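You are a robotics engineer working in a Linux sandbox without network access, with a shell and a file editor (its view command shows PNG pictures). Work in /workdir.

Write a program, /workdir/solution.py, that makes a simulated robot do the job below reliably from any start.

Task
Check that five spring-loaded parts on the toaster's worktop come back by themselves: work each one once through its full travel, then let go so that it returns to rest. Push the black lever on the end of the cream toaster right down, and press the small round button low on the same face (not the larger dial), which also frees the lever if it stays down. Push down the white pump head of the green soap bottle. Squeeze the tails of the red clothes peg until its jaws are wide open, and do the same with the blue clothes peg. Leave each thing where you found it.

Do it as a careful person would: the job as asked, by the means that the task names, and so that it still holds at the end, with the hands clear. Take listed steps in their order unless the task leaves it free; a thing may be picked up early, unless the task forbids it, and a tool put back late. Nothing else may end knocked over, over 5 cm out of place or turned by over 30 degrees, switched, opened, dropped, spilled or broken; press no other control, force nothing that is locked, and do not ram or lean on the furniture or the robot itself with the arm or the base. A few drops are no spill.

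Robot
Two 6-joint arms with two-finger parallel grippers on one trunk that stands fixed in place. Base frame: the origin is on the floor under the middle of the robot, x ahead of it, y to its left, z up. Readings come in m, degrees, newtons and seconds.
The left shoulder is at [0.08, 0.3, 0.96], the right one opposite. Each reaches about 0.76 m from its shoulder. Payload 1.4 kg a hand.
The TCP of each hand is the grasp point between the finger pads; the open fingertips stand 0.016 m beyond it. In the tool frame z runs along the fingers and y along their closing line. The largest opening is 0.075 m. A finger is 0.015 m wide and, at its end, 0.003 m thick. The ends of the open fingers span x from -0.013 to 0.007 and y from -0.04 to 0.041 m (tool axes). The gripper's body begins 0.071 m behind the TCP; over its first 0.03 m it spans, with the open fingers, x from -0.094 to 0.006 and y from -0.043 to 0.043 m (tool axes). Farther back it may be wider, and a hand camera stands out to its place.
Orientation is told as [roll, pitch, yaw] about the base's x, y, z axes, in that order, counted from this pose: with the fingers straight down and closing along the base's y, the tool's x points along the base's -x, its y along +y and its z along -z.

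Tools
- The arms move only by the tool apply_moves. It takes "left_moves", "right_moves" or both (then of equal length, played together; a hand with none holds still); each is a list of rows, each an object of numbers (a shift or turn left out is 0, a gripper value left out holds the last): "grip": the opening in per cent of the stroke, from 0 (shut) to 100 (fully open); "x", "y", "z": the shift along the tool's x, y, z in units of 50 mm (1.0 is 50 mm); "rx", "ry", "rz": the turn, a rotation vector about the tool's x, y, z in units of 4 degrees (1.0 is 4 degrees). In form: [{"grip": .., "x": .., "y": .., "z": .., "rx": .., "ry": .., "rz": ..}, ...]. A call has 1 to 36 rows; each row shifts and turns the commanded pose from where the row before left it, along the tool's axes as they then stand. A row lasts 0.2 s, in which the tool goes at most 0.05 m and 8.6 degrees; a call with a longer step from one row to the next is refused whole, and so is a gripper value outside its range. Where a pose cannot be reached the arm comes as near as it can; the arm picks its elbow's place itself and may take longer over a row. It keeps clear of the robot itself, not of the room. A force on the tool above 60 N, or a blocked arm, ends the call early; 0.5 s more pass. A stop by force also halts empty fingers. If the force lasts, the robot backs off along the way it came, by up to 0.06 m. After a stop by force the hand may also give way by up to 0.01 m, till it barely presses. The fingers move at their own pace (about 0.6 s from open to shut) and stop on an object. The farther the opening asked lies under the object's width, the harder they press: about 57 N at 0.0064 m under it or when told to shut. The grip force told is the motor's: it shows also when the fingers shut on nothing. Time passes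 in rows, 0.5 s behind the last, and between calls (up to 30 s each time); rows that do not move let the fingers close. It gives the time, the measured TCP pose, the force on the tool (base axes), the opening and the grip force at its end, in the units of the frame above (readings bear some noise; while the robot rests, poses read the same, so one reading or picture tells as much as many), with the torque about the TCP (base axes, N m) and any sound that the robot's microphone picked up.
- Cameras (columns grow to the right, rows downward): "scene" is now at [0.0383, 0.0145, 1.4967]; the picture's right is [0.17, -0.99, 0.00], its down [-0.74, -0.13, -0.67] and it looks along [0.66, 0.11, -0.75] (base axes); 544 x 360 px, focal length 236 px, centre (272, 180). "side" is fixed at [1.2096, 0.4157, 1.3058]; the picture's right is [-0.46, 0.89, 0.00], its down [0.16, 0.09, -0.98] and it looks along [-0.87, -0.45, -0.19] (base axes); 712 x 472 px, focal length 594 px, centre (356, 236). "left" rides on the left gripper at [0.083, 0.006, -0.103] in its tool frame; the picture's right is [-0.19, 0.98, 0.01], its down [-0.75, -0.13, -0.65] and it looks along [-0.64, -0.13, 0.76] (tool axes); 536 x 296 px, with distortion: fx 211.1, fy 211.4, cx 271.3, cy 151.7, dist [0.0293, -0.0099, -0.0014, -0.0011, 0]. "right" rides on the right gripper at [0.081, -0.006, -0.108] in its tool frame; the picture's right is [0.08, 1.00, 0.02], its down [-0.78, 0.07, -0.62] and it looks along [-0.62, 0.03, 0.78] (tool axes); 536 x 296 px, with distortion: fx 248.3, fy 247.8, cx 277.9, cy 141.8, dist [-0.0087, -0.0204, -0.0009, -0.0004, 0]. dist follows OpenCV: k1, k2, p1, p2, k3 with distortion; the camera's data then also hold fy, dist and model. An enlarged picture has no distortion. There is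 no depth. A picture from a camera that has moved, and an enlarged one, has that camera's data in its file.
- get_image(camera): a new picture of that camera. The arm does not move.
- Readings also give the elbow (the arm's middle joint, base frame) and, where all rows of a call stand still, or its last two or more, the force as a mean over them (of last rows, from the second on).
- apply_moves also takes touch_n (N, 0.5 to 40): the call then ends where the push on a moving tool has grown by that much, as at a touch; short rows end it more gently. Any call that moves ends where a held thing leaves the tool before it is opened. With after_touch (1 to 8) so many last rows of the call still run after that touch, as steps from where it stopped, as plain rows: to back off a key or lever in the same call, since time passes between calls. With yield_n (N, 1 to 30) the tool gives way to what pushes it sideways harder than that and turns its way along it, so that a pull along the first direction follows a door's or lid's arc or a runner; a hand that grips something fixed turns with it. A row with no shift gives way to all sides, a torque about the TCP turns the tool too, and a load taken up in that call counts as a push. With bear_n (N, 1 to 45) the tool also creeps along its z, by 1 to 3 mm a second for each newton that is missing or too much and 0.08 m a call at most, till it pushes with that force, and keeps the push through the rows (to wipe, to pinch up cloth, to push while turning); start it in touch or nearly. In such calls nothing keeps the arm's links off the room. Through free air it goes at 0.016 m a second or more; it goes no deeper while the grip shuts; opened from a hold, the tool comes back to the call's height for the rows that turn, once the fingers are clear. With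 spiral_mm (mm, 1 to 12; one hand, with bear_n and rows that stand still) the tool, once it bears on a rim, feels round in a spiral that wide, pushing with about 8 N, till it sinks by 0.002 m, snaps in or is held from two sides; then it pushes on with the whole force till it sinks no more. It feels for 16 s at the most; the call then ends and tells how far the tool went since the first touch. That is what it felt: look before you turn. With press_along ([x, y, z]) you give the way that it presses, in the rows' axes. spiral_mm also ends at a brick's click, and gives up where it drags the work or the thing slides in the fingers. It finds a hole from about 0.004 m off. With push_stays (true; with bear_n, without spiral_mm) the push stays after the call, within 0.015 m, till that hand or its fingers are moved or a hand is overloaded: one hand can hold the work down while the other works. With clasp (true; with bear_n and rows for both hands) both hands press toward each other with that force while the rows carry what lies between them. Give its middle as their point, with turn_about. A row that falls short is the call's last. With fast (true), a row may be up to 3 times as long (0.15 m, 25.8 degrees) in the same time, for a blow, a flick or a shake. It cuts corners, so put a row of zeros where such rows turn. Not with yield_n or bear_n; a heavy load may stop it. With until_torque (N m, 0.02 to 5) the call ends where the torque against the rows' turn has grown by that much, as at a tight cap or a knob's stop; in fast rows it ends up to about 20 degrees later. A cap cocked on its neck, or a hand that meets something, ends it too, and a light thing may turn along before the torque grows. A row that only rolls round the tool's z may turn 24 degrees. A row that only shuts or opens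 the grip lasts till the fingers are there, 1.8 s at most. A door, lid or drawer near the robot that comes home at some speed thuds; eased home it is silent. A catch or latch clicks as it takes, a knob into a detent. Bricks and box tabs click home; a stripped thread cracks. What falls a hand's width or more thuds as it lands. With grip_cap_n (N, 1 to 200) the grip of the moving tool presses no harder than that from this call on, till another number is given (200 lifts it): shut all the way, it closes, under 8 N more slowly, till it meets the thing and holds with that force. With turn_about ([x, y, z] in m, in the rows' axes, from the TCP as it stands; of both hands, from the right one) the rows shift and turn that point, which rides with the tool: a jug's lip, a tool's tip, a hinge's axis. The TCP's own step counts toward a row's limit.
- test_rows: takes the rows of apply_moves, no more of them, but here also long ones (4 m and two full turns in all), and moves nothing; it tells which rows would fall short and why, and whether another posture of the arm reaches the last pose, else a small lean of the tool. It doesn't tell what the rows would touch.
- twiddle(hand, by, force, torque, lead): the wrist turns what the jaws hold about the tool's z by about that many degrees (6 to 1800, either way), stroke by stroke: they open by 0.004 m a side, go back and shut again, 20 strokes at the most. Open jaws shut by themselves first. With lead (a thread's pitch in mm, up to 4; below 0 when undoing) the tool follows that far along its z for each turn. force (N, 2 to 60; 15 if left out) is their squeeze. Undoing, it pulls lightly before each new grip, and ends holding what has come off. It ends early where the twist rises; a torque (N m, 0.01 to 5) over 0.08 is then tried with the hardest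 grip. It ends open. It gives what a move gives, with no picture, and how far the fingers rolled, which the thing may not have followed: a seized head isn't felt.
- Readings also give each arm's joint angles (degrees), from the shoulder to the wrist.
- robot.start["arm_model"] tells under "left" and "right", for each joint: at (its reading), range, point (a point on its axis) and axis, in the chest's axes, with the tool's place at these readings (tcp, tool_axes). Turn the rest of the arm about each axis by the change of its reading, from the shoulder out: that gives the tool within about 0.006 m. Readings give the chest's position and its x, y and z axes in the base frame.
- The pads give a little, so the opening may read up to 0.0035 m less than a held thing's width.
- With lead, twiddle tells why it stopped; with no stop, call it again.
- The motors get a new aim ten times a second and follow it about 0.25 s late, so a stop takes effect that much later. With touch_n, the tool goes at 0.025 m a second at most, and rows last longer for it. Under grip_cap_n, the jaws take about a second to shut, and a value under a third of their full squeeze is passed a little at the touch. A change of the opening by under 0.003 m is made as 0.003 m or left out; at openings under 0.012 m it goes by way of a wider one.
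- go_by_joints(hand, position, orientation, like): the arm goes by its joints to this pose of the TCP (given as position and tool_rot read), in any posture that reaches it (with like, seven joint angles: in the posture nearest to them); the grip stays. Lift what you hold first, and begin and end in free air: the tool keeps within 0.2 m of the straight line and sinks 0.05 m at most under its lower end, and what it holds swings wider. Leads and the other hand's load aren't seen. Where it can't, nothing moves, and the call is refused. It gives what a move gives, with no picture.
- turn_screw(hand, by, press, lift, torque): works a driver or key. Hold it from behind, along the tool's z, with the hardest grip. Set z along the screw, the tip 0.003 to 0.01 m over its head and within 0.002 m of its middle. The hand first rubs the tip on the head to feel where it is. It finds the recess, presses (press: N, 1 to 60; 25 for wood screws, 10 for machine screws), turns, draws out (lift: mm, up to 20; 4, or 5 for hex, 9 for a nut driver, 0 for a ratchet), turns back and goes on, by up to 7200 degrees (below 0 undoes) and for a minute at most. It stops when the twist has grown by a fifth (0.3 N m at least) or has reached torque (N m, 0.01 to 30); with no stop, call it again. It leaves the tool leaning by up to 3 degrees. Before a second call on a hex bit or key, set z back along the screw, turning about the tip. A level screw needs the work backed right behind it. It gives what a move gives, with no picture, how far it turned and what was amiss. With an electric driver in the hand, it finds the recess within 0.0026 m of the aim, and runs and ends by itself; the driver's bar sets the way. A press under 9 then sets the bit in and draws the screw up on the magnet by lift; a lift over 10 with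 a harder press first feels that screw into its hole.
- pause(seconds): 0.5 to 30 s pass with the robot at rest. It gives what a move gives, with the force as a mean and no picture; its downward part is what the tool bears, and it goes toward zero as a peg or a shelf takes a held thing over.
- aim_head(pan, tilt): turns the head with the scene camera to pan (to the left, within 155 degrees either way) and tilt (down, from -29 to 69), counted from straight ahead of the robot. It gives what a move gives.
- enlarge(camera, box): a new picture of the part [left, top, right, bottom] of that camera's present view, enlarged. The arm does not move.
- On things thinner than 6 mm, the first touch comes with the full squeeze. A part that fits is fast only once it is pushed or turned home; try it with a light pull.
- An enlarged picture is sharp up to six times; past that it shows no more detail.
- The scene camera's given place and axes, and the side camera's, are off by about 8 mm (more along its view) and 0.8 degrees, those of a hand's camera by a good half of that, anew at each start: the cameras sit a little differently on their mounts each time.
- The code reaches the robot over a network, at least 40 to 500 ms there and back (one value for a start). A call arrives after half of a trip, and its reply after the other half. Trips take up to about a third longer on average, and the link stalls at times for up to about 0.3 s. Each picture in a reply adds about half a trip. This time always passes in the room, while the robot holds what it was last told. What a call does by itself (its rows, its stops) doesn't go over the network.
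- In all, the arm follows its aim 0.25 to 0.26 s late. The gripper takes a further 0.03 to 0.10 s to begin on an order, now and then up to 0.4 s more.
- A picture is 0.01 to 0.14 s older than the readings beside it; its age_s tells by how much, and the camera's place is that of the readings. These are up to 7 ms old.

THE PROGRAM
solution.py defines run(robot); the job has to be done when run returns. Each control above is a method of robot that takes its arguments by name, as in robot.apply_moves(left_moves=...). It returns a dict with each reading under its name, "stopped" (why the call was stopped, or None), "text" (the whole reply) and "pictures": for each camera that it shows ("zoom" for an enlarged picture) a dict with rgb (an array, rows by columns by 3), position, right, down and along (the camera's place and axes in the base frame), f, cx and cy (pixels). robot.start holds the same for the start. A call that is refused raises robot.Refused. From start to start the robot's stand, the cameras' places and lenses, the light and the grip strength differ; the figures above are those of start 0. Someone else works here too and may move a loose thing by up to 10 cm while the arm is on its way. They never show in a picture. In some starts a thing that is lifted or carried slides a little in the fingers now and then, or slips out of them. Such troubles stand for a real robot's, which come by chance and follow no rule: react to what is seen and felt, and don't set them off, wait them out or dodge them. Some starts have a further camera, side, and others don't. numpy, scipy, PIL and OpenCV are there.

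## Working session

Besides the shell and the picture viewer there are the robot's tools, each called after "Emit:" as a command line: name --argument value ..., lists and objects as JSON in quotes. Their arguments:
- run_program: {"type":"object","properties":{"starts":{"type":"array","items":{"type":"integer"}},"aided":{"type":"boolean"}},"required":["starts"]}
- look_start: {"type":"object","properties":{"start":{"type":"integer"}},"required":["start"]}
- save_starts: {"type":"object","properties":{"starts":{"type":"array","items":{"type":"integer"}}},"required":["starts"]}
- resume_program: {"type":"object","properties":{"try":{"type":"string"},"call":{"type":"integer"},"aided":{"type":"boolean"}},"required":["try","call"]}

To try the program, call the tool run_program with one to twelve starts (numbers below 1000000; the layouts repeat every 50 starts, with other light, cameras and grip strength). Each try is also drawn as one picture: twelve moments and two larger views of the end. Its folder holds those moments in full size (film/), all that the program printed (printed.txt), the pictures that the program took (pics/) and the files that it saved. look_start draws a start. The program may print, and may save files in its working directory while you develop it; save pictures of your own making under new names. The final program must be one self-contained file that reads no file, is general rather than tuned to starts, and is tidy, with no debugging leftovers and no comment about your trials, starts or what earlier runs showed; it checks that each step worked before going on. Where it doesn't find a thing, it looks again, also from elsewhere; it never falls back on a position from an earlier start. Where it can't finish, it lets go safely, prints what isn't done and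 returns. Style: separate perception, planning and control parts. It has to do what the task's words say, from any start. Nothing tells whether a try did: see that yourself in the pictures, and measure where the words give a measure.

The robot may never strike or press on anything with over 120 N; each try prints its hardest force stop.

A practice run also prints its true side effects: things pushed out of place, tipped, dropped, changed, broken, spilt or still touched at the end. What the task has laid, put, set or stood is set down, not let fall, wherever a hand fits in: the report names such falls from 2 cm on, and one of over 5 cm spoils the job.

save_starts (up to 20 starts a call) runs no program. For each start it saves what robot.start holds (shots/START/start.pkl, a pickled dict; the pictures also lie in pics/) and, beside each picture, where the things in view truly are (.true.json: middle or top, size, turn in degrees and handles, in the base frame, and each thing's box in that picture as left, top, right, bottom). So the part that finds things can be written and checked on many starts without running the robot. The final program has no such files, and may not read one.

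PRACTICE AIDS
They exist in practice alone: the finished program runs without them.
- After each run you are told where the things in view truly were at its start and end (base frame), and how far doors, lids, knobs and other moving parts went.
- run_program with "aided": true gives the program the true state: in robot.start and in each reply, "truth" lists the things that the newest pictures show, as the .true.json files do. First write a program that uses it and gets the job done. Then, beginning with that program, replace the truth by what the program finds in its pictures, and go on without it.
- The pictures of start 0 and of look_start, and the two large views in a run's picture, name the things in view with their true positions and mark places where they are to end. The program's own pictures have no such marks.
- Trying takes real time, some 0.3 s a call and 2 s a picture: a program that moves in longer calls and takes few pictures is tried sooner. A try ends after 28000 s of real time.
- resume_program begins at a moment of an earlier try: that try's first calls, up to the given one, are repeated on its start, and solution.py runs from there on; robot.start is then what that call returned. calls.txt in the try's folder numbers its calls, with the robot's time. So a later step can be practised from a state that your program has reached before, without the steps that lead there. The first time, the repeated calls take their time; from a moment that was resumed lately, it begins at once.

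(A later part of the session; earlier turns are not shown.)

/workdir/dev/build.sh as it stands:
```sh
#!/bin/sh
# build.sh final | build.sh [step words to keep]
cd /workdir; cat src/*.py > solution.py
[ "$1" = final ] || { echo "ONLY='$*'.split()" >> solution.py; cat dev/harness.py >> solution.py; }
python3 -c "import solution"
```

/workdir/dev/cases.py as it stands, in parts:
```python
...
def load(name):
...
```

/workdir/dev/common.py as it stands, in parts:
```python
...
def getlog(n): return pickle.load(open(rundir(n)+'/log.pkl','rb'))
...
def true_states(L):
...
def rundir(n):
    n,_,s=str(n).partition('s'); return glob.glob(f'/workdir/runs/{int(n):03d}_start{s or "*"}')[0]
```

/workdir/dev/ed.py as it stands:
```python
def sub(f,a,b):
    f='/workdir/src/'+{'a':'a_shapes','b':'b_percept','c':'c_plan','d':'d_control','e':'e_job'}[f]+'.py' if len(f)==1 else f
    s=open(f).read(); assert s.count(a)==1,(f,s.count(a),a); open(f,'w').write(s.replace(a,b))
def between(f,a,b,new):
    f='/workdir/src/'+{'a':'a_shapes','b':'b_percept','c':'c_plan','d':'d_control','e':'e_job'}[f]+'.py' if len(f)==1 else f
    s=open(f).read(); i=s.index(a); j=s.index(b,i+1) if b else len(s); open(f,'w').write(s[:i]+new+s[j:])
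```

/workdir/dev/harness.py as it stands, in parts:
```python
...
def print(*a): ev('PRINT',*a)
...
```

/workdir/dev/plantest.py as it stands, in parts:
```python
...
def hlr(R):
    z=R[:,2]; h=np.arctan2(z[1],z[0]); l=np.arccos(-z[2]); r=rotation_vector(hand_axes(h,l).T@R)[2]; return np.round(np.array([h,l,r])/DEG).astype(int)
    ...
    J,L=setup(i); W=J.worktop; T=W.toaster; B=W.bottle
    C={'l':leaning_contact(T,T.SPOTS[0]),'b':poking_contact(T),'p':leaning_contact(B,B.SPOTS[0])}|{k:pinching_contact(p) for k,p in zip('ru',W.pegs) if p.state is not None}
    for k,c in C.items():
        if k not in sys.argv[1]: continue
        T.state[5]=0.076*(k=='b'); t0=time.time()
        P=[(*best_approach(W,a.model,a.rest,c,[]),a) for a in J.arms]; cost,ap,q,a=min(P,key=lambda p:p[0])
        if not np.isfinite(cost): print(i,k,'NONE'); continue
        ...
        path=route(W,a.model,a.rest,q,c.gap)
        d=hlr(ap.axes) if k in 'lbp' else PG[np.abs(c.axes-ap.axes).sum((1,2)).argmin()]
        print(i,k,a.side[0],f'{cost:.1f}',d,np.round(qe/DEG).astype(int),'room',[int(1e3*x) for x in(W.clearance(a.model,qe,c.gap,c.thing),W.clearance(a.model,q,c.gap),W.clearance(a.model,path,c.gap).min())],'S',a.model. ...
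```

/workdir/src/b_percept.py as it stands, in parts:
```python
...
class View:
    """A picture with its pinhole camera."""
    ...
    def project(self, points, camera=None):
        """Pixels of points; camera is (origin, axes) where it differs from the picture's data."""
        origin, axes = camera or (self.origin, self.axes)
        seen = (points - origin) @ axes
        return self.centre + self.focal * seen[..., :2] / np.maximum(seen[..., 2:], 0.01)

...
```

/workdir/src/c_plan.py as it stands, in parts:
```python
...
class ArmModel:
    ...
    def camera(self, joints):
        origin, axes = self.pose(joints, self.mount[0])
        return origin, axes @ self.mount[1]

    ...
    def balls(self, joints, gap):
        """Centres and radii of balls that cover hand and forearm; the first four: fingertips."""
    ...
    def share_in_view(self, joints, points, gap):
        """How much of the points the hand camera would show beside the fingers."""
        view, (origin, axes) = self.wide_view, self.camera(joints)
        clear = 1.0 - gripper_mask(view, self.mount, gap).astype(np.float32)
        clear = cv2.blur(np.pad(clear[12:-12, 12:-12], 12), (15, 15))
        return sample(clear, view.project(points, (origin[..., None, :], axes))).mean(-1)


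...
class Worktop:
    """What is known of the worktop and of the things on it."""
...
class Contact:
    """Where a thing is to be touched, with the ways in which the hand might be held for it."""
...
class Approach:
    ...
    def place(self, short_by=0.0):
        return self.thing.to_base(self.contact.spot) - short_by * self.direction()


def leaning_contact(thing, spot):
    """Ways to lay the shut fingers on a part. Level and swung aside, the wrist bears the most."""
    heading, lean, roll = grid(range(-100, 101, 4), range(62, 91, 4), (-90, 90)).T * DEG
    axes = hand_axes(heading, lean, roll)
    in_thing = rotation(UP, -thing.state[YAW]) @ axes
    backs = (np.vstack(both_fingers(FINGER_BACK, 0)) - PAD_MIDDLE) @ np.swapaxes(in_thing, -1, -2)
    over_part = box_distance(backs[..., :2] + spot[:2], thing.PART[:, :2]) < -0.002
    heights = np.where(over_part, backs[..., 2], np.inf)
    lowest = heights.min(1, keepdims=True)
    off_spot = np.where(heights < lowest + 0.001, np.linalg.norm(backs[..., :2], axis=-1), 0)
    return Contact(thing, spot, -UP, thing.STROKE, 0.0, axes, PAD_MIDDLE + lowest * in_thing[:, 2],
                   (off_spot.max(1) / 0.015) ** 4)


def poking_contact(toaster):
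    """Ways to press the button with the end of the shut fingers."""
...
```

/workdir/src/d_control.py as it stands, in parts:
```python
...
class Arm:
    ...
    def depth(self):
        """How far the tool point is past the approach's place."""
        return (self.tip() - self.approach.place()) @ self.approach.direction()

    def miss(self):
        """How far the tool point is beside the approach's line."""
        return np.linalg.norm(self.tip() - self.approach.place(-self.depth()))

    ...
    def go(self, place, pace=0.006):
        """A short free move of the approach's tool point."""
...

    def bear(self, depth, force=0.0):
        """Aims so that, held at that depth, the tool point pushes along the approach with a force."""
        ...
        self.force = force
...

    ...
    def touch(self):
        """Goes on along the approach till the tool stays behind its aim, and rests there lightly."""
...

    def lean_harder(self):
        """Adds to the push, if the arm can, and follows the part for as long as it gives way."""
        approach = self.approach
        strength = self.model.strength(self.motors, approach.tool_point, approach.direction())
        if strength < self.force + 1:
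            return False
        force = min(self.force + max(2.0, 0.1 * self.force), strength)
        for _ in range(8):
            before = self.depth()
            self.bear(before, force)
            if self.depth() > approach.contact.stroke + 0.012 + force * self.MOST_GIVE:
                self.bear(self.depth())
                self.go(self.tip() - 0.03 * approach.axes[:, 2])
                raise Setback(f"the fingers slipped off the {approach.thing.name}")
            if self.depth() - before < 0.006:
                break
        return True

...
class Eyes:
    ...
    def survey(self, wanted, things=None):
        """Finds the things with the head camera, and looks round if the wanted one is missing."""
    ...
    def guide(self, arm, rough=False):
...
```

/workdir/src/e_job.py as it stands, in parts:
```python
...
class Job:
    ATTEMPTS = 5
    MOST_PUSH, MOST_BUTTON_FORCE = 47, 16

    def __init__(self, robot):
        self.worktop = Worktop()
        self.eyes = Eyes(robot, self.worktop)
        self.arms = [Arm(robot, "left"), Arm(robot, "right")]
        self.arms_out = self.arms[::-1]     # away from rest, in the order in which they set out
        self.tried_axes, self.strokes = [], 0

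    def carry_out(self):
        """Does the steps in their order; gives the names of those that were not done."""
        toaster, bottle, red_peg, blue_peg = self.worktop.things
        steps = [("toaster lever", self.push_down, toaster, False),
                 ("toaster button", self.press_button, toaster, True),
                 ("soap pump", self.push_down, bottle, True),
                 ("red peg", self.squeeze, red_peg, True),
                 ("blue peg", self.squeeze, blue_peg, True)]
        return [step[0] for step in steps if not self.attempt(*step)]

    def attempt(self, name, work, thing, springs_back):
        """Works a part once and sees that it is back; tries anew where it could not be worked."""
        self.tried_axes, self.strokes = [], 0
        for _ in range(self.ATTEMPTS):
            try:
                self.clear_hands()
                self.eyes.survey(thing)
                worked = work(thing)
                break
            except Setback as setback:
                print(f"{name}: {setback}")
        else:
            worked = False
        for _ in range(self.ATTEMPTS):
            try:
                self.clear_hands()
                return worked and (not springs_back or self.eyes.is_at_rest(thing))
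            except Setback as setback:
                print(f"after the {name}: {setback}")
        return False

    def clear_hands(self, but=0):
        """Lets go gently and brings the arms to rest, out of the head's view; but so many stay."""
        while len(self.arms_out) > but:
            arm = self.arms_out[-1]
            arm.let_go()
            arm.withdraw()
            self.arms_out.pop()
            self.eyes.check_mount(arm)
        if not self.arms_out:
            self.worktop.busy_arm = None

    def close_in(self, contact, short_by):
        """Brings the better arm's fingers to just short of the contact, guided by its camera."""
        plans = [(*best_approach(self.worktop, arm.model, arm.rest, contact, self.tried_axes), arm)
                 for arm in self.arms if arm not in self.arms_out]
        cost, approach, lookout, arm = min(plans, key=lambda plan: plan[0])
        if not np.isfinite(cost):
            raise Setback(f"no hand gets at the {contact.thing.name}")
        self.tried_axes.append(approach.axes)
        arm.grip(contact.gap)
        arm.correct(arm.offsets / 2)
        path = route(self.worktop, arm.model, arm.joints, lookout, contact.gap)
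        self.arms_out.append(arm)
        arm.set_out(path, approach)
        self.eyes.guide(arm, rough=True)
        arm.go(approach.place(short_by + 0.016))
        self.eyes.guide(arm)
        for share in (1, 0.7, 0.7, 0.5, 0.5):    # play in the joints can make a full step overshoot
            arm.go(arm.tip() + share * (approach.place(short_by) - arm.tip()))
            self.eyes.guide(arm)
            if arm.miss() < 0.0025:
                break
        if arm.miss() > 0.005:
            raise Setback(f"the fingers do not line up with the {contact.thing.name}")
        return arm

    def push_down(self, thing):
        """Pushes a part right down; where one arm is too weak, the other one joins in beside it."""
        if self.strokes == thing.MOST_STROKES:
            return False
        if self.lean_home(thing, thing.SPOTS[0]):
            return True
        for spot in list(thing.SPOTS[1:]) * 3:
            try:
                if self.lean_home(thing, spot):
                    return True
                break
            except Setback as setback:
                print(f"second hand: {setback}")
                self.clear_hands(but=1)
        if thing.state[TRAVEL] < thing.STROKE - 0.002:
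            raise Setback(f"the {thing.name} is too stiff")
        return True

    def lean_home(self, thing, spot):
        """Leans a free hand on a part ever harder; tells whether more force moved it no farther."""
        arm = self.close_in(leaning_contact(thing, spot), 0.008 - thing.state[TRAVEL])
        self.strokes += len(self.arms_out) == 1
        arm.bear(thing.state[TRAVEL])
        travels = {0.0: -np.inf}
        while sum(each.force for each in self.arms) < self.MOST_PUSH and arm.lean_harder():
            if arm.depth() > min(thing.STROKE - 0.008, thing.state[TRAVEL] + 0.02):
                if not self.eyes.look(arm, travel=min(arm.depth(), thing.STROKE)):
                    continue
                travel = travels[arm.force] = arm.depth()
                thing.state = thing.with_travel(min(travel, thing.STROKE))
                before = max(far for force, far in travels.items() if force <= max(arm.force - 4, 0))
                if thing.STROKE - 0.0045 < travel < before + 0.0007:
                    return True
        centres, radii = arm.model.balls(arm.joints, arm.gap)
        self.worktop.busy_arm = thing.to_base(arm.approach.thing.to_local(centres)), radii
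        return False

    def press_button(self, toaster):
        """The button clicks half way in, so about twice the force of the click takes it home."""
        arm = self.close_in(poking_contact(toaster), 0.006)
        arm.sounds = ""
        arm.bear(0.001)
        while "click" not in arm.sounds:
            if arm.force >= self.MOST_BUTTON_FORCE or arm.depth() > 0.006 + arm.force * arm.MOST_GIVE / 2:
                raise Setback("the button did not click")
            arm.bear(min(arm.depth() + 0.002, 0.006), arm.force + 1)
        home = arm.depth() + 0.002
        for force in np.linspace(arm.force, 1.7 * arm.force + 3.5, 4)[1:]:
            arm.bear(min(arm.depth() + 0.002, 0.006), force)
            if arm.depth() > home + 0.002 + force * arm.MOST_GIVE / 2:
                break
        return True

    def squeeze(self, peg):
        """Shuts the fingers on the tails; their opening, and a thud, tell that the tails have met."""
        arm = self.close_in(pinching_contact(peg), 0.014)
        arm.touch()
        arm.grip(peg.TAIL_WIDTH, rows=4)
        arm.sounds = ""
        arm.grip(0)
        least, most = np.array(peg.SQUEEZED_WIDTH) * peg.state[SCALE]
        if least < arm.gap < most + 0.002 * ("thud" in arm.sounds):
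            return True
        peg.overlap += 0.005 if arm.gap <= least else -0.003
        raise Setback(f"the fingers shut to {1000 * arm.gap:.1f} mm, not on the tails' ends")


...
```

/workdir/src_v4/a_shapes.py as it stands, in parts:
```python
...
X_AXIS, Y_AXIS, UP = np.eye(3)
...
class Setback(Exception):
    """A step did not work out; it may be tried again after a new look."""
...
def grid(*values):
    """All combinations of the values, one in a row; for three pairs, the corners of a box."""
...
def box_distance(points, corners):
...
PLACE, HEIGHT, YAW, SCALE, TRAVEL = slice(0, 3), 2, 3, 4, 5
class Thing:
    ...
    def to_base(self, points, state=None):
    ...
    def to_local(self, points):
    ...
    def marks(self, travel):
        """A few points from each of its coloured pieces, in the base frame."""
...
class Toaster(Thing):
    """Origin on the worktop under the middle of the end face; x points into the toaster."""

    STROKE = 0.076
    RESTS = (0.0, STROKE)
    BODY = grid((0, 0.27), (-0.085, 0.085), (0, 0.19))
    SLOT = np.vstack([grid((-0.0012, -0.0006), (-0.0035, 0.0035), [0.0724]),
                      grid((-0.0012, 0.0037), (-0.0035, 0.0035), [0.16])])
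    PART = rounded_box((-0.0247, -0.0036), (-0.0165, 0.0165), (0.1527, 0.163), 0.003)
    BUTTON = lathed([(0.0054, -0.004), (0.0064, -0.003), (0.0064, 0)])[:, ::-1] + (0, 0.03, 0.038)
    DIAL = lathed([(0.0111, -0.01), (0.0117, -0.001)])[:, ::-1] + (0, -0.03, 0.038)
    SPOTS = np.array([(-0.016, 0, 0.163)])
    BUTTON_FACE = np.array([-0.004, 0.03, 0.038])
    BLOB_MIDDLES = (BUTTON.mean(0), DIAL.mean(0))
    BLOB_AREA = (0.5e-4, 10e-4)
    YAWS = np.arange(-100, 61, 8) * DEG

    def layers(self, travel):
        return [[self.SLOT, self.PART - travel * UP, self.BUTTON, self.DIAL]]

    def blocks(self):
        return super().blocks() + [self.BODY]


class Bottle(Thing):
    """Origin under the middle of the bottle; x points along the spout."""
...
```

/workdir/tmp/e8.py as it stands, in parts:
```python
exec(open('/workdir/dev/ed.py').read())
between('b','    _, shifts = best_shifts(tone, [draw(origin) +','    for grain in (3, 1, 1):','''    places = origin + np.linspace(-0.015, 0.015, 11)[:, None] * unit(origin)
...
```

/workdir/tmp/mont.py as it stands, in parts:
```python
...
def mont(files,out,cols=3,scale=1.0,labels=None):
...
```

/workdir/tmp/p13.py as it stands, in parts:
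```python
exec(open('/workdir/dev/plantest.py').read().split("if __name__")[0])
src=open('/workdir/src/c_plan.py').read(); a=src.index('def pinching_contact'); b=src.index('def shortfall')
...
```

Emit:
run_program --starts '[3,2]' --aided true

```text
start 3: the program ran to its end; ended at 66 s after 46 calls; force stops 0; side effects: toaster was pushed out of place; picture: runs/022_start3/film.png
truly, at the start (base frame, m): toaster lever middle [0.611, -0.262, 1.041], slid to -0.0 (shut 0.0, open 0.076); washing-up liquid pump head middle [0.533, 0.039, 1.079], slid to -0.0 (shut 0.0, open 0.016); seventh clothes peg jaw middle [0.447, 0.02, 0.92], turned to -0.0 degrees (shut 0.0, open 16.0); ninth clothes peg jaw middle [0.431, -0.15, 0.92], turned to -0.0 degrees (shut 0.0, open 16.0); toaster browning dial middle [0.517, -0.198, 0.953], turned to 100.0 degrees (shut 0.0, open 250.0); clothes peg middle [0.436, -0.143, 0.92], turned 60.0 degrees; clothes peg middle [0.455, 0.017, 0.92], turned -11.0 degrees; toaster middle [0.631, -0.286, 1.01], turned -140.0 degrees; washing-up liquid pump middle [0.549, 0.048, 0.982], turned -61.0 degrees; saucepan middle [0.758, 0.255, 0.964], turned -158.0 degrees; hood isolator switch middle [0.64, -0.512, 1.211], turned to 0.0 degrees (shut 0.0, open 50.0); fridge isolator switch middle [0.671, -0.486, 1.211], turned to 0.0 degrees (shut 0.0, open 50.0)
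truly, at the end (base frame, m): toaster lever middle [0.652, -0.305, 1.041], slid to -0.0 (shut 0.0, open 0.076); toaster cancel button middle [0.614, -0.203, 0.953], slid to -0.0 (shut 0.0, open 0.002); washing-up liquid pump head middle [0.533, 0.039, 1.079], slid to -0.0 (shut 0.0, open 0.016); seventh clothes peg jaw middle [0.447, 0.02, 0.92], turned to -0.0 degrees (shut 0.0, open 16.0); ninth clothes peg jaw middle [0.431, -0.15, 0.92], turned to -0.0 degrees (shut 0.0, open 16.0); clothes peg middle [0.436, -0.143, 0.92], turned 60.0 degrees; toaster browning dial middle [0.563, -0.235, 0.953], turned to 100.0 degrees (shut 0.0, open 250.0); toaster middle [0.671, -0.33, 1.01], turned -143.0 degrees; hood isolator switch middle [0.64, -0.512, 1.211], turned to 0.0 degrees (shut 0.0, open 50.0); washing-up liquid pump middle [0.549, 0.048, 0.982], turned -61.0 degrees; fridge isolator switch middle [0.671, -0.486, 1.211], turned to 0.0 degrees (shut 0.0, open 50.0); clothes peg middle [0.455, 0.017, 0.92], turned -11.0 degrees; oven isolator switch middle [0.701, -0.46, 1.211], turned to 0.0 degrees (shut 0.0, open 50.0); dishwasher isolator switch middle [0.732, -0.434, 1.211], turned to 0.0 degrees (shut 0.0, open 50.0)
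truly, parts that move: toaster lever slides from 0 (shut) to 76 (open) mm: -0 at the start, -0 to -0 on the way, -0 at the end; washing-up liquid pump head slides from 0 (shut) to 16 (open) mm: -0 at the start, -0 to -0 on the way, -0 at the end; seventh clothes peg jaw turns from 0 (shut) to 16 (open) degrees: -0 at the start, -0 to -0 on the way, -0 at the end; ninth clothes peg jaw turns from 0 (shut) to 16 (open) degrees: -0 at the start, -0 to -0 on the way, -0 at the end; toaster browning dial turns from 0 (shut) to 250 (open) degrees: 100 at the start, 100 to 100 on the way, 100 at the end; hood isolator switch turns from 0 (shut) to 50 (open) degrees: 0 at the start, 0 to 0 on the way, 0 at the end; fridge isolator switch turns from 0 (shut) to 50 (open) degrees: 0 at the start, 0 to 0 on the way, 0 at the end; oven isolator switch turns from 0 (shut) to 50 (open) degrees: 0 at the start, 0 to 0 on the way, 0 at the end

start 2: the program ran to its end; ended at 60 s after 46 calls; force stops 0; side effects: none; picture: runs/022_start2/film.png
truly, at the start (base frame, m): toaster lever middle [0.614, -0.236, 1.031], slid to -0.0 (shut 0.0, open 0.076); toaster cancel button middle [0.568, -0.136, 0.942], slid to -0.0 (shut 0.0, open 0.002); washing-up liquid pump head middle [0.591, 0.068, 1.068], slid to -0.0 (shut 0.0, open 0.016); seventh clothes peg jaw middle [0.473, 0.029, 0.91], turned to -0.0 degrees (shut 0.0, open 16.0); ninth clothes peg jaw middle [0.392, -0.103, 0.91], turned to -0.0 degrees (shut 0.0, open 16.0); clothes peg middle [0.401, -0.102, 0.91], turned 11.0 degrees; toaster browning dial middle [0.52, -0.172, 0.942], turned to 100.0 degrees (shut 0.0, open 250.0); clothes peg middle [0.482, 0.03, 0.91], turned 17.0 degrees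; washing-up liquid pump middle [0.609, 0.073, 0.972], turned -73.0 degrees; toaster middle [0.634, -0.26, 0.999], turned -140.0 degrees
truly, at the end (base frame, m): toaster lever middle [0.622, -0.245, 1.031], slid to -0.0 (shut 0.0, open 0.076); toaster cancel button middle [0.58, -0.143, 0.942], slid to -0.0 (shut 0.0, open 0.002); washing-up liquid pump head middle [0.591, 0.068, 1.068], slid to -0.0 (shut 0.0, open 0.016); seventh clothes peg jaw middle [0.473, 0.029, 0.91], turned to -0.0 degrees (shut 0.0, open 16.0); ninth clothes peg jaw middle [0.392, -0.103, 0.91], turned to -0.0 degrees (shut 0.0, open 16.0); toaster browning dial middle [0.531, -0.177, 0.942], turned to 100.0 degrees (shut 0.0, open 250.0); clothes peg middle [0.401, -0.102, 0.91], turned 11.0 degrees; toaster middle [0.641, -0.269, 0.999], turned -142.0 degrees; hood isolator switch middle [0.641, -0.487, 1.2], turned to 0.0 degrees (shut 0.0, open 50.0); fridge isolator switch middle [0.672, -0.461, 1.2], turned to 0.0 degrees (shut 0.0, open 50.0); clothes peg middle [0.482, 0.03, 0.91], turned 17.0 degrees; oven isolator switch middle [0.703, -0.435, 1.2], turned to 0.0 degrees (shut 0.0, open 50.0); washing-up liquid pump middle [0.609, 0.073, 0.972], turned -73.0 degrees; dishwasher isolator switch middle [0.733, -0.409, 1.2], turned to 0.0 degrees (shut 0.0, open 50.0)
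truly, parts that move: toaster lever slides from 0 (shut) to 76 (open) mm: -0 at the start, -0 to -0 on the way, -0 at the end; toaster cancel button slides from 0 (shut) to 2 (open) mm: -0 at the start, -0 to 2 on the way, -0 at the end; washing-up liquid pump head slides from 0 (shut) to 16 (open) mm: -0 at the start, -0 to -0 on the way, -0 at the end; seventh clothes peg jaw turns from 0 (shut) to 16 (open) degrees: -0 at the start, -0 to -0 on the way, -0 at the end; ninth clothes peg jaw turns from 0 (shut) to 16 (open) degrees: -0 at the start, -0 to -0 on the way, -0 at the end; toaster browning dial turns from 0 (shut) to 250 (open) degrees: 100 at the start, 100 to 100 on the way, 100 at the end; hood isolator switch turns from 0 (shut) to 50 (open) degrees: 0 at the start, 0 to 0 on the way, 0 at the end; fridge isolator switch turns from 0 (shut) to 50 (open) degrees: 0 at the start, 0 to 0 on the way, 0 at the end
```

```bash
cd /workdir && for s in 3 2; do grep -E "bear|HEARD" runs/022_start$s/events.txt | head -17 | sed -e "s/, / /g; s/-0\.0\b/0/g; s/ 0\.0\b/ 0/g; s/ 0 0 0\]/]/; s/ rel//"; done
```

```text
 25 bear 0 [-1.2 1.2 0.4] F [-3.7 0 0.8] [0 0] [0 0 0 0]
 26 bear 1.0 [-0.9 1.5 -0.9] F [-3.9 -0.3 0.4] [0 0] [0 0 0 0]
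 27 bear 3.0 [0.3 0.2 -0.4] F [-1.0 3.3 -0.3] [0 0] [0 0 0 0]
 28 bear 5.0 [1.2 0 -0.1] F [-3.7 4.6 -1.3] [0 0] [0 0 0 0]
 29 bear 7.0 [2.1 -0.4 0] F [-6.2 5.1 0.4] [0 0.0001] [0 0 0 0]
 30 bear 9.0 [3.0 -0.8 0] F [-6.9 7.7 -0.4] [0 0.0003] [0 0 0 0]
 31 bear 11.0 [3.9 -0.8 0] F [-7.2 11.5 1.3] [0 0.0007] [0 0 0 0]
 32 HEARD/STOP click None
 32 bear 13.0 [4.7 -1.4 -0.3] F [-10.8 9.7 -0.1] [0 0.0009] [0 0 0 0]
 33 bear 15.0 [7.1 -1.4 -0.1] F [-12.4 9.9 -0.2] [0 0.001] [1 -1 0 0]
 34 bear 17.0 [48.5 -27.3 9.7] F [-8.1 0.3 -1.3] [0 0] [30 -29 0 -2]
 35 bear 12.2 [68.8 -22.8 15.9] F [-12.9 3.2 2.7] [0 0] [46 -41 0 -3]
 36 bear 8.2 [70.1 4.6 9.8] F [-11.2 4.1 0.3] [0 0] [47 -39 0 -4]
 37 bear 4.8 [68.2 3.7 4.5] F [-3.9 4.1 2.8] [0 0] [47 -39 0 -4]
 38 bear 1.9 [67.5 3.3 3.7] F [-0.2 2.1 0.7] [0 0] [47 -39 0 -4]
 39 bear 0 [65.8 2.6 3.0] F [2.1 1.8 1.4] [0 0] [47 -39 0 -4]
 25 bear 0 [0.1 -2.1 -3.0] F [-9.3 6.4 0.9] [0 0.0004] [0 0 0 0]
 26 HEARD/STOP click None
 26 bear 1.0 [1.3 -1.4 -0.7] F [-4.8 3.9 1.3] [0 0.0013] [0 0 0 0]
 27 bear 3.0 [2.4 -1.1 -2.4] F [-7.9 7.1 1.5] [0 0.002] [0 0 0 0]
 28 bear 5.0 [2.7 -0.7 -3.9] F [-9.3 8.7 0.5] [0 0.002] [0 0 0 0]
 29 bear 7.0 [2.9 -0.7 -2.4] F [-9.4 8.9 -0.2] [0 0.002] [0 0 0 0]
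 30 bear 9.0 [3.2 0.3 -1.2] F [-9.7 9.9 0.3] [0 0.002] [0 0 0 0]
 31 bear 11.0 [3.3 0.6 -2.2] F [-11.0 11.7 1.8] [0 0.002] [0 0 0 0]
 32 bear 13.0 [3.7 0.8 -0.4] F [-10.0 11.9 1.5] [0 0.002] [0 0 0 0]
 33 bear 15.0 [5.3 0.6 0.8] F [-11.8 13.4 -0.2] [0 0.002] [1 -1 0 0]
 34 bear 17.0 [15.3 4.6 20.0] F [-9.5 10.8 0.9] [0 0] [6 -4 0 -1]
 35 bear 12.2 [20.6 6.1 21.1] F [-9.7 10.8 1.0] [0 0] [11 -6 0 -2]
 36 bear 8.2 [20.1 3.6 7.2] F [-10.7 12.3 2.0] [0 0] [11 -6 0 -2]
 37 bear 4.8 [20.1 3.6 6.4] F [-3.0 5.8 3.3] [0 0] [11 -6 0 -2]
 38 bear 1.9 [19.9 3.0 7.4] F [-4.4 6.4 2.2] [0 0] [11 -6 0 -2]
 39 bear 0 [19.7 2.9 5.8] F [1.5 1.5 3.5] [0 0] [11 -6 0 -2]
```

```bash
cd /workdir && cat > tmp/t1.py <<'E'
exec(open('/workdir/dev/common.py').read())
ims=[]
for n in('22s2','21s11'):
    log=getlog(n); S=true_states(log[0][2]['truth']); T=Worktop().toaster; 
    F=pickle.load(open(rundir(n)+'/fits.pkl','rb'))[0]
    Z=[i for i,(c,k,r) in enumerate(log) if c=='enlarge' and k['camera']=='scene']; T.state=F[Z[1]][0][4]
    v=View(log[Z[0]][2]['pictures']['zoom']); im=v.rgb.astype(np.uint8).copy()
    for p in v.project(T.to_base(grid((0,.02,.04),(-.085,-.06,-.04,-.02,0,.04,.085),[.19]))): cv2.circle(im,tuple(np.round(p).astype(int).tolist()),1,(255,0,0),-1)
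    c=v.project(T.to_base([0.02,0,.14])).astype(int); x=min(max(c[0]-110,0),im.shape[1]-220); y=max(c[1]-80,0); ims.append(cv2.resize(im[y:y+170,x:x+220],None,fx=2,fy=2))
mont(ims,'tmp/a.png',2,1)
E
python3 tmp/t1.py
```

```text
(no output)
```

View /workdir/tmp/a.png

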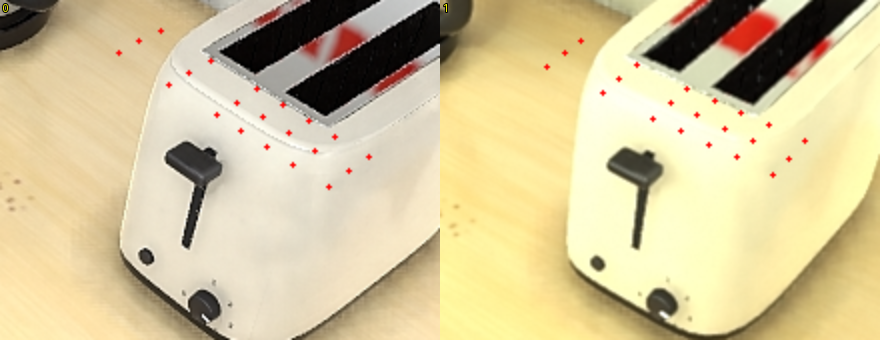

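```bash
cd /workdir && python3 - <<'E'
exec(open('dev/ed.py').read())
sub('a','''    BODY = grid((0, 0.27), (-0.085, 0.085), (0, 0.19))
''','''    BODY = grid((0, 0.27), (-0.085, 0.085), (0, 0.175))
    TOP = grid((0.012, 0.258), (-0.065, 0.065), (0.175, 0.19))
''')
sub('a','''    BUTTON_FACE = np.array([-0.004, 0.03, 0.038])
''','''    BUTTON_FACE, TOP_SPOT = np.array([(-0.004, 0.03, 0.038), (0.033, -0.005, 0.19)])
''')
sub('a','[self.BODY]\n\n\nclass Bottle','[self.BODY, self.TOP]\n\n\nclass Bottle')
sub('c','''def leaning_contact(thing, spot):
    """Ways to lay the shut fingers on a part. Level''','''def leaning_contact(thing, spot, piece, stroke):
    """Ways to lay the shut fingers on a piece. Level''')
sub('c','''over_part = box_distance(backs[..., :2] + spot[:2], thing.PART[:, :2]) < -0.002
    heights = np.where(over_part,''','''over_piece = box_distance(backs[..., :2] + spot[:2], piece[:, :2]) < -0.002
    heights = np.where(over_piece,''')
sub('c','Contact(thing, spot, -UP, thing.STROKE, 0.0,','Contact(thing, spot, -UP, stroke, 0.0,')
sub('c','range(62, 91, 4)','range(54, 91, 4)')
s=open('dev/plantest.py').read()
s=s.replace("leaning_contact(T,T.SPOTS[0])","leaning_contact(T,T.SPOTS[0],T.PART,T.STROKE),'h':leaning_contact(T,T.TOP_SPOT,T.TOP,0.001)").replace("leaning_contact(B,B.SPOTS[0])","leaning_contact(B,B.SPOTS[0],B.PART,B.STROKE)")
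s=s.replace("0.076*(k=='b')","0.076*(k in 'bh')").replace("if k in 'lbp'","if k in 'lbph'").replace("for a in J.arms]; cost","for a in J.arms if not(k=='b' and W.busy_arm and a is held)]; cost")
s=s.replace("        d=hlr(ap.axes)","        sh=a.model.share_in_view(q[None],c.thing.marks(c.thing.state[5]),c.gap)[0]\n        d=hlr(ap.axes)").replace("f'{time.time()-t0:.1f}s')","f'view {sh:.1f}')\n        W.busy_arm=a.model.balls(qe,0) if k=='h' else None; held=a")
open('dev/plantest.py','w').write(s)
E
(python3 dev/plantest.py hb 0 1 3 5 8 > tmp/o1 & python3 dev/plantest.py hb 10 11 14 16 17 > tmp/o2; wait); cat tmp/o1 tmp/o2 | sed -e 's/  */ /g; s/\[ /[/g; s/, / /g'
```

```text
0 h r 19.5 [-32 74 -90] [25 49 42 27 144 -67] room [14 55 55] S 27 view 0.9
0 b l 2.6 [-40 70 -75] [31 68 38 4 82 72] room [21 56 52] S 48 view 0.8
1 h r 19.8 [-28 74 -90] [26 47 48 21 141 -69] room [13 54 54] S 26 view 1.0
1 b l 1.2 [-40 70 -90] [30 67 43 0 80 86] room [23 49 47] S 48 view 1.0
3 h r 11.2 [-40 62 -90] [28 39 44 62 145 -40] room [20 68 58] S 35 view 1.0
3 b l 1.5 [-30 70 -75] [41 45 81 -15 101 79] room [18 43 43] S 48 view 1.0
5 h r 19.7 [-20 66 -90] [24 42 46 33 130 -68] room [17 54 54] S 25 view 1.0
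5 b l 2.2 [-40 70 -75] [31 65 42 3 81 72] room [20 42 42] S 48 view 0.9
8 h r 17.5 [-36 74 -90] [25 44 53 24 147 -63] room [14 54 54] S 29 view 0.9
8 b l 2.7 [-40 70 -90] [33 64 49 -4 84 88] room [23 44 43] S 48 view 0.7
10 h r 17.2 [-12 66 -90] [40 41 48 37 136 -62] room [17 68 63] S 28 view 1.0
10 b l 1.0 [-30 70 -75] [25 31 105 -26 85 73] room [21 47 47] S 48 view 1.0
11 h r 13.8 [-28 66 -90] [35 41 49 44 145 -51] room [18 56 56] S 32 view 1.0
11 b l 2.3 [-20 75 -75] [37 39 100 -33 106 79] room [21 44 44] S 48 view 0.7
14 h r 17.6 [-32 74 -90] [31 49 44 30 149 -61] room [15 50 50] S 29 view 0.9
14 b l 2.8 [-20 75 -90] [35 49 85 -28 105 94] room [18 47 47] S 48 view 0.7
16 h r 15.5 [-32 66 -90] [26 43 45 42 141 -57] room [18 55 55] S 30 view 1.0
16 b l 2.1 [-40 70 -75] [34 56 62 -8 84 73] room [21 48 48] S 48 view 0.7
17 h r 10.4 [-40 62 -90] [31 39 46 64 146 -37] room [20 68 58] S 36 view 1.0
17 b l 1.1 [-40 70 -90] [37 43 88 -21 88 89] room [23 52 52] S 48 view 0.9
```

```bash
cd /workdir && python3 - <<'E'
exec(open('dev/ed.py').read())
sub('d','def lean_harder(self):','def lean_harder(self, step):')
sub('d','max(2.0, 0.1 * self.force)','max(step, 0.1 * self.force)')
sub('e','arm.lean_harder():','arm.lean_harder(2):')
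sub('e','''        if not self.arms_out:
            self.worktop.busy_arm = None
''','')
sub('e','''    def close_in(self, contact, short_by):
        """Brings the better arm's fingers to just short of the contact, guided by its camera."""
''','''    def reach(self, contact):
        """Brings the better free arm to where its camera sees the thing."""
        self.worktop.busy_arm = None
        for busy in self.arms_out:
            centres, radii = busy.model.balls(busy.joints, busy.gap)
            self.worktop.busy_arm = contact.thing.to_base(busy.approach.thing.to_local(centres)), radii
''')
sub('e','''        self.eyes.guide(arm, rough=True)
''','''        self.eyes.guide(arm, rough=True)
        return arm

    def close_in(self, contact, short_by):
        """Brings a hand's fingers to just short of the contact, guided by its camera."""
        arm = self.reach(contact)
        approach = arm.approach
''')
sub('e','''        centres, radii = arm.model.balls(arm.joints, arm.gap)
        self.worktop.busy_arm = thing.to_base(arm.approach.thing.to_local(centres)), radii
        return False
''','''        return False
''')
sub('e','''        arm = self.close_in(leaning_contact(thing, spot), 0.008 - thing.state[TRAVEL])
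''','''        contact = leaning_contact(thing, spot, thing.PART, thing.STROKE)
        arm = self.close_in(contact, 0.008 - thing.state[TRAVEL])
''')
between('e','    def press_button','    def squeeze','''    def hold_down(self, toaster):
        arm = self.reach(leaning_contact(toaster, toaster.TOP_SPOT, toaster.TOP, 0.001))
        arm.go(arm.approach.place(0.015))
        arm.touch()
        return arm

    def press_button(self, toaster):
        """Presses the button while the other hand, if it can, keeps the toaster from sliding.

        The button clicks early in its travel; twice the force of the click takes it home.
        """
        holder = self.hold_down(toaster) if self.setbacks < 3 else None
        arm = self.close_in(poking_contact(toaster), 0.006)
        arm.sounds, enough, borne = "", np.inf, 0
        arm.bear(0.001)
        while borne < enough + 4 and (holder.lean_harder(3) if holder else borne < toaster.SAFE_PUSH):
            arm.bear(arm.depth() + 0.002, borne + 3 + borne // 9)
            if max(arm.miss(), arm.depth() - arm.force * arm.MOST_GIVE / 4) > 0.007 + arm.force * arm.MOST_GIVE / 5:
                break
            borne = arm.force
            if "click" in arm.sounds:
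                enough = min(enough, 2 * borne)
        if borne < enough:
            raise Setback("the button did not go home")
        return True

''')
sub('e','    MOST_PUSH, MOST_BUTTON_FORCE = 47, 16','    MOST_PUSH = 47')
sub('e','''        self.tried_axes, self.strokes = [], 0

''','''        self.tried_axes, self.strokes, self.setbacks = [], 0, 0

''')
sub('e','''        self.tried_axes, self.strokes = [], 0
        for _ in range(self.ATTEMPTS):
            try:
                self.clear_hands()
                self.eyes.survey(thing)
                worked = work(thing)
                break
            except Setback as setback:
                print(f"{name}: {setback}")
        else:
            worked = False
''','''        self.tried_axes, self.strokes, self.setbacks, worked = [], 0, 0, False
        while not worked and self.setbacks < self.ATTEMPTS and self.strokes < thing.MOST_STROKES:
            try:
                self.clear_hands()
                self.eyes.survey(thing)
                work(thing)
                worked = True
            except Setback as setback:
                print(f"{name}: {setback}")
                self.setbacks += 1
''')
s=open('src/e_job.py').read()
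s=s.replace('''        if self.strokes == thing.MOST_STROKES:
            return False
        if self.lean_home(thing, thing.SPOTS[0]):
            return True
''','''        if self.lean_home(thing, thing.SPOTS[0]):
            return
''').replace('''                    return True
                break
''','''                    return
                break
''').replace('''is too stiff")
        return True
''','''is too stiff")
''').replace('''go home")
        return True
''','''go home")
''').replace('''        if least < arm.gap < most + 0.002 * ("thud" in arm.sounds):
            return True
        peg.overlap += 0.005 if arm.gap <= least else -0.003
        raise Setback(''','''        if not least < arm.gap < most + 0.002 * ("thud" in arm.sounds):
            peg.overlap += 0.005 if arm.gap <= least else -0.003
            raise Setback(''')
open('src/e_job.py','w').write(s)
sub('a','''    RESTS = (0.0, STROKE)
''','''    RESTS = (0.0, STROKE)
    SAFE_PUSH = 9       # a level push under which it does not slide
''')
E
sh dev/build.sh
```

```text
(no output)
```

Emit:
run_program --starts '[3,13,0]' --aided true

```text
start 3: the program ran to its end; ended at 584 s after 376 calls; force stops 0; side effects: spilled 3 ml or g; toaster was pushed out of place; picture: runs/023_start3/film.png
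truly, at the start (base frame, m): toaster lever middle [0.611, -0.262, 1.041], slid to -0.0 (shut 0.0, open 0.076); washing-up liquid pump head middle [0.533, 0.039, 1.079], slid to -0.0 (shut 0.0, open 0.016); seventh clothes peg jaw middle [0.447, 0.02, 0.92], turned to -0.0 degrees (shut 0.0, open 16.0); ninth clothes peg jaw middle [0.431, -0.15, 0.92], turned to -0.0 degrees (shut 0.0, open 16.0); toaster browning dial middle [0.517, -0.198, 0.953], turned to 100.0 degrees (shut 0.0, open 250.0); clothes peg middle [0.436, -0.143, 0.92], turned 60.0 degrees; clothes peg middle [0.455, 0.017, 0.92], turned -11.0 degrees; toaster middle [0.631, -0.286, 1.01], turned -140.0 degrees; washing-up liquid pump middle [0.549, 0.048, 0.982], turned -61.0 degrees; saucepan middle [0.758, 0.255, 0.964], turned -158.0 degrees; hood isolator switch middle [0.64, -0.512, 1.211], turned to 0.0 degrees (shut 0.0, open 50.0); fridge isolator switch middle [0.671, -0.486, 1.211], turned to 0.0 degrees (shut 0.0, open 50.0)
truly, at the end (base frame, m): toaster lever middle [0.643, -0.303, 1.041], slid to -0.0 (shut 0.0, open 0.076); washing-up liquid pump head middle [0.534, 0.039, 1.079], slid to -0.0 (shut 0.0, open 0.016); seventh clothes peg jaw middle [0.449, 0.02, 0.92], turned to -0.0 degrees (shut 0.0, open 16.0); ninth clothes peg jaw middle [0.432, -0.152, 0.92], turned to -0.0 degrees (shut 0.0, open 16.0); toaster browning dial middle [0.555, -0.231, 0.953], turned to 100.0 degrees (shut 0.0, open 250.0); clothes peg middle [0.437, -0.145, 0.92], turned 60.0 degrees; toaster middle [0.661, -0.328, 1.01], turned -145.0 degrees; hood isolator switch middle [0.64, -0.512, 1.211], turned to 0.0 degrees (shut 0.0, open 50.0); washing-up liquid pump middle [0.549, 0.048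, 0.982], turned -60.0 degrees; fridge isolator switch middle [0.671, -0.486, 1.211], turned to 0.0 degrees (shut 0.0, open 50.0); clothes peg middle [0.457, 0.018, 0.92], turned -10.0 degrees; oven isolator switch middle [0.701, -0.46, 1.211], turned to 0.0 degrees (shut 0.0, open 50.0); dishwasher isolator switch middle [0.732, -0.434, 1.211], turned to 0.0 degrees (shut 0.0, open 50.0)
truly, parts that move: toaster lever slides from 0 (shut) to 76 (open) mm: -0 at the start, -0 to 76 on the way, -0 at the end; washing-up liquid pump head slides from 0 (shut) to 16 (open) mm: -0 at the start, -0 to 16 on the way, -0 at the end; seventh clothes peg jaw turns from 0 (shut) to 16 (open) degrees: -0 at the start, -0 to 16 on the way, -0 at the end; ninth clothes peg jaw turns from 0 (shut) to 16 (open) degrees: -0 at the start, -0 to 16 on the way, -0 at the end; toaster browning dial turns from 0 (shut) to 250 (open) degrees: 100 at the start, 100 to 100 on the way, 100 at the end; hood isolator switch turns from 0 (shut) to 50 (open) degrees: 0 at the start, 0 to 0 on the way, 0 at the end; fridge isolator switch turns from 0 (shut) to 50 (open) degrees: 0 at the start, 0 to 0 on the way, 0 at the end; oven isolator switch turns from 0 (shut) to 50 (open) degrees: 0 at the start, 0 to 0 on the way, 0 at the end

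start 13: the program ran to its end; ended at 611 s after 353 calls; force stops 0; side effects: spilled 3 ml or g; clothes peg was pushed out of place; picture: runs/023_start13/film.png
truly, at the start (base frame, m): toaster lever middle [0.639, -0.238, 1.036], slid to -0.0 (shut 0.0, open 0.076); toaster cancel button middle [0.588, -0.14, 0.948], slid to -0.0 (shut 0.0, open 0.002); washing-up liquid pump head middle [0.579, 0.068, 1.074], slid to -0.0 (shut 0.0, open 0.016); seventh clothes peg jaw middle [0.587, -0.01, 0.915], turned to -0.0 degrees (shut 0.0, open 16.0); ninth clothes peg jaw middle [0.412, -0.142, 0.915], turned to -0.0 degrees (shut 0.0, open 16.0); clothes peg middle [0.412, -0.133, 0.915], turned 91.0 degrees; toaster browning dial middle [0.542, -0.179, 0.948], turned to 100.0 degrees (shut 0.0, open 250.0); washing-up liquid pump middle [0.584, 0.085, 0.978], turned -18.0 degrees; clothes peg middle [0.596, -0.01, 0.915], turned 7.0 degrees; toaster middle [0.66, -0.26, 1.005], turned -137.0 degrees; saucepan middle [0.759, 0.18, 0.959], turned -115.0 degrees; saucepan lid middle [0.795, 0.255, 1.025], turned -115.0 degrees
truly, at the end (base frame, m): toaster lever middle [0.643, -0.244, 1.036], slid to -0.0 (shut 0.0, open 0.076); toaster cancel button middle [0.594, -0.146, 0.948], slid to -0.0 (shut 0.0, open 0.002); washing-up liquid pump head middle [0.578, 0.069, 1.074], slid to -0.0 (shut 0.0, open 0.016); seventh clothes peg jaw middle [0.579, -0.02, 0.915], turned to -0.0 degrees (shut 0.0, open 16.0); ninth clothes peg jaw middle [0.411, -0.144, 0.915], turned to -0.0 degrees (shut 0.0, open 16.0); clothes peg middle [0.412, -0.134, 0.915], turned 92.0 degrees; toaster browning dial middle [0.547, -0.184, 0.948], turned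 to 100.0 degrees (shut 0.0, open 250.0); toaster middle [0.664, -0.267, 1.005], turned -138.0 degrees; washing-up liquid pump middle [0.583, 0.087, 0.978], turned -18.0 degrees; hood isolator switch middle [0.681, -0.486, 1.206], turned to 0.0 degrees (shut 0.0, open 50.0); fridge isolator switch middle [0.71, -0.458, 1.206], turned to 0.0 degrees (shut 0.0, open 50.0); oven isolator switch middle [0.739, -0.431, 1.206], turned to 0.0 degrees (shut 0.0, open 50.0); clothes peg middle [0.585, -0.013, 0.915], turned 57.0 degrees; dishwasher isolator switch middle [0.768, -0.403, 1.206], turned to 0.0 degrees (shut 0.0, open 50.0)
truly, parts that move: toaster lever slides from 0 (shut) to 76 (open) mm: -0 at the start, -0 to 76 on the way, -0 at the end; toaster cancel button slides from 0 (shut) to 2 (open) mm: -0 at the start, -0 to 2 on the way, -0 at the end; washing-up liquid pump head slides from 0 (shut) to 16 (open) mm: -0 at the start, -0 to 16 on the way, -0 at the end; seventh clothes peg jaw turns from 0 (shut) to 16 (open) degrees: -0 at the start, -0 to 16 on the way, -0 at the end; ninth clothes peg jaw turns from 0 (shut) to 16 (open) degrees: -0 at the start, -0 to 16 on the way, -0 at the end; toaster browning dial turns from 0 (shut) to 250 (open) degrees: 100 at the start, 100 to 100 on the way, 100 at the end; hood isolator switch turns from 0 (shut) to 50 (open) degrees: 0 at the start, 0 to 0 on the way, 0 at the end; fridge isolator switch turns from 0 (shut) to 50 (open) degrees: 0 at the start, 0 to 0 on the way, 0 at the end

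start 0: the program ran to its end; ended at 690 s after 392 calls; force stops 0; side effects: spilled 4 ml or g; picture: runs/023_start0/film.png
truly, at the start (base frame, m): toaster lever middle [0.712, -0.245, 1.036], slid to -0.0 (shut 0.0, open 0.076); toaster cancel button middle [0.664, -0.146, 0.948], slid to -0.0 (shut 0.0, open 0.002); washing-up liquid pump head middle [0.675, 0.133, 1.074], slid to -0.0 (shut 0.0, open 0.016); seventh clothes peg jaw middle [0.559, -0.022, 0.915], turned to -0.0 degrees (shut 0.0, open 16.0); ninth clothes peg jaw middle [0.537, -0.092, 0.915], turned to -0.0 degrees (shut 0.0, open 16.0); toaster browning dial middle [0.617, -0.184, 0.948], turned to 100.0 degrees (shut 0.0, open 250.0); clothes peg middle [0.544, -0.088, 0.915], turned 39.0 degrees; washing-up liquid pump middle [0.68, 0.15, 0.978], turned -18.0 degrees; clothes peg middle [0.568, -0.02, 0.915], turned 20.0 degrees; toaster middle [0.732, -0.269, 1.005], turned -138.0 degrees
truly, at the end (base frame, m): toaster lever middle [0.712, -0.245, 1.036], slid to -0.0 (shut 0.0, open 0.076); toaster cancel button middle [0.664, -0.146, 0.948], slid to -0.0 (shut 0.0, open 0.002); washing-up liquid pump head middle [0.675, 0.133, 1.074], slid to -0.0 (shut 0.0, open 0.016); seventh clothes peg jaw middle [0.567, -0.031, 0.915], turned to -0.0 degrees (shut 0.0, open 16.0); ninth clothes peg jaw middle [0.534, -0.096, 0.915], turned to -0.0 degrees (shut 0.0, open 16.0); toaster browning dial middle [0.617, -0.184, 0.948], turned to 100.0 degrees (shut 0.0, open 250.0); clothes peg middle [0.541, -0.09, 0.915], turned 49.0 degrees; washing-up liquid pump middle [0.68, 0.15, 0.978], turned -18.0 degrees; toaster middle [0.732, -0.269, 1.005], turned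 -138.0 degrees; clothes peg middle [0.576, -0.028, 0.915], turned 23.0 degrees
truly, parts that move: toaster lever slides from 0 (shut) to 76 (open) mm: -0 at the start, -0 to 76 on the way, -0 at the end; toaster cancel button slides from 0 (shut) to 2 (open) mm: -0 at the start, -0 to 2 on the way, -0 at the end; washing-up liquid pump head slides from 0 (shut) to 16 (open) mm: -0 at the start, -0 to 16 on the way, -0 at the end; seventh clothes peg jaw turns from 0 (shut) to 16 (open) degrees: -0 at the start, -0 to 16 on the way, -0 at the end; ninth clothes peg jaw turns from 0 (shut) to 16 (open) degrees: -0 at the start, -0 to 16 on the way, -0 at the end; toaster browning dial turns from 0 (shut) to 250 (open) degrees: 100 at the start, 100 to 100 on the way, 100 at the end; hood isolator switch turns from 0 (shut) to 50 (open) degrees: 0 at the start, 0 to 0 on the way, 0 at the end; kettle switch turns from 0 (shut) to 14 (open) degrees: 0 at the start, 0 to 0 on the way, 0 at the end
```

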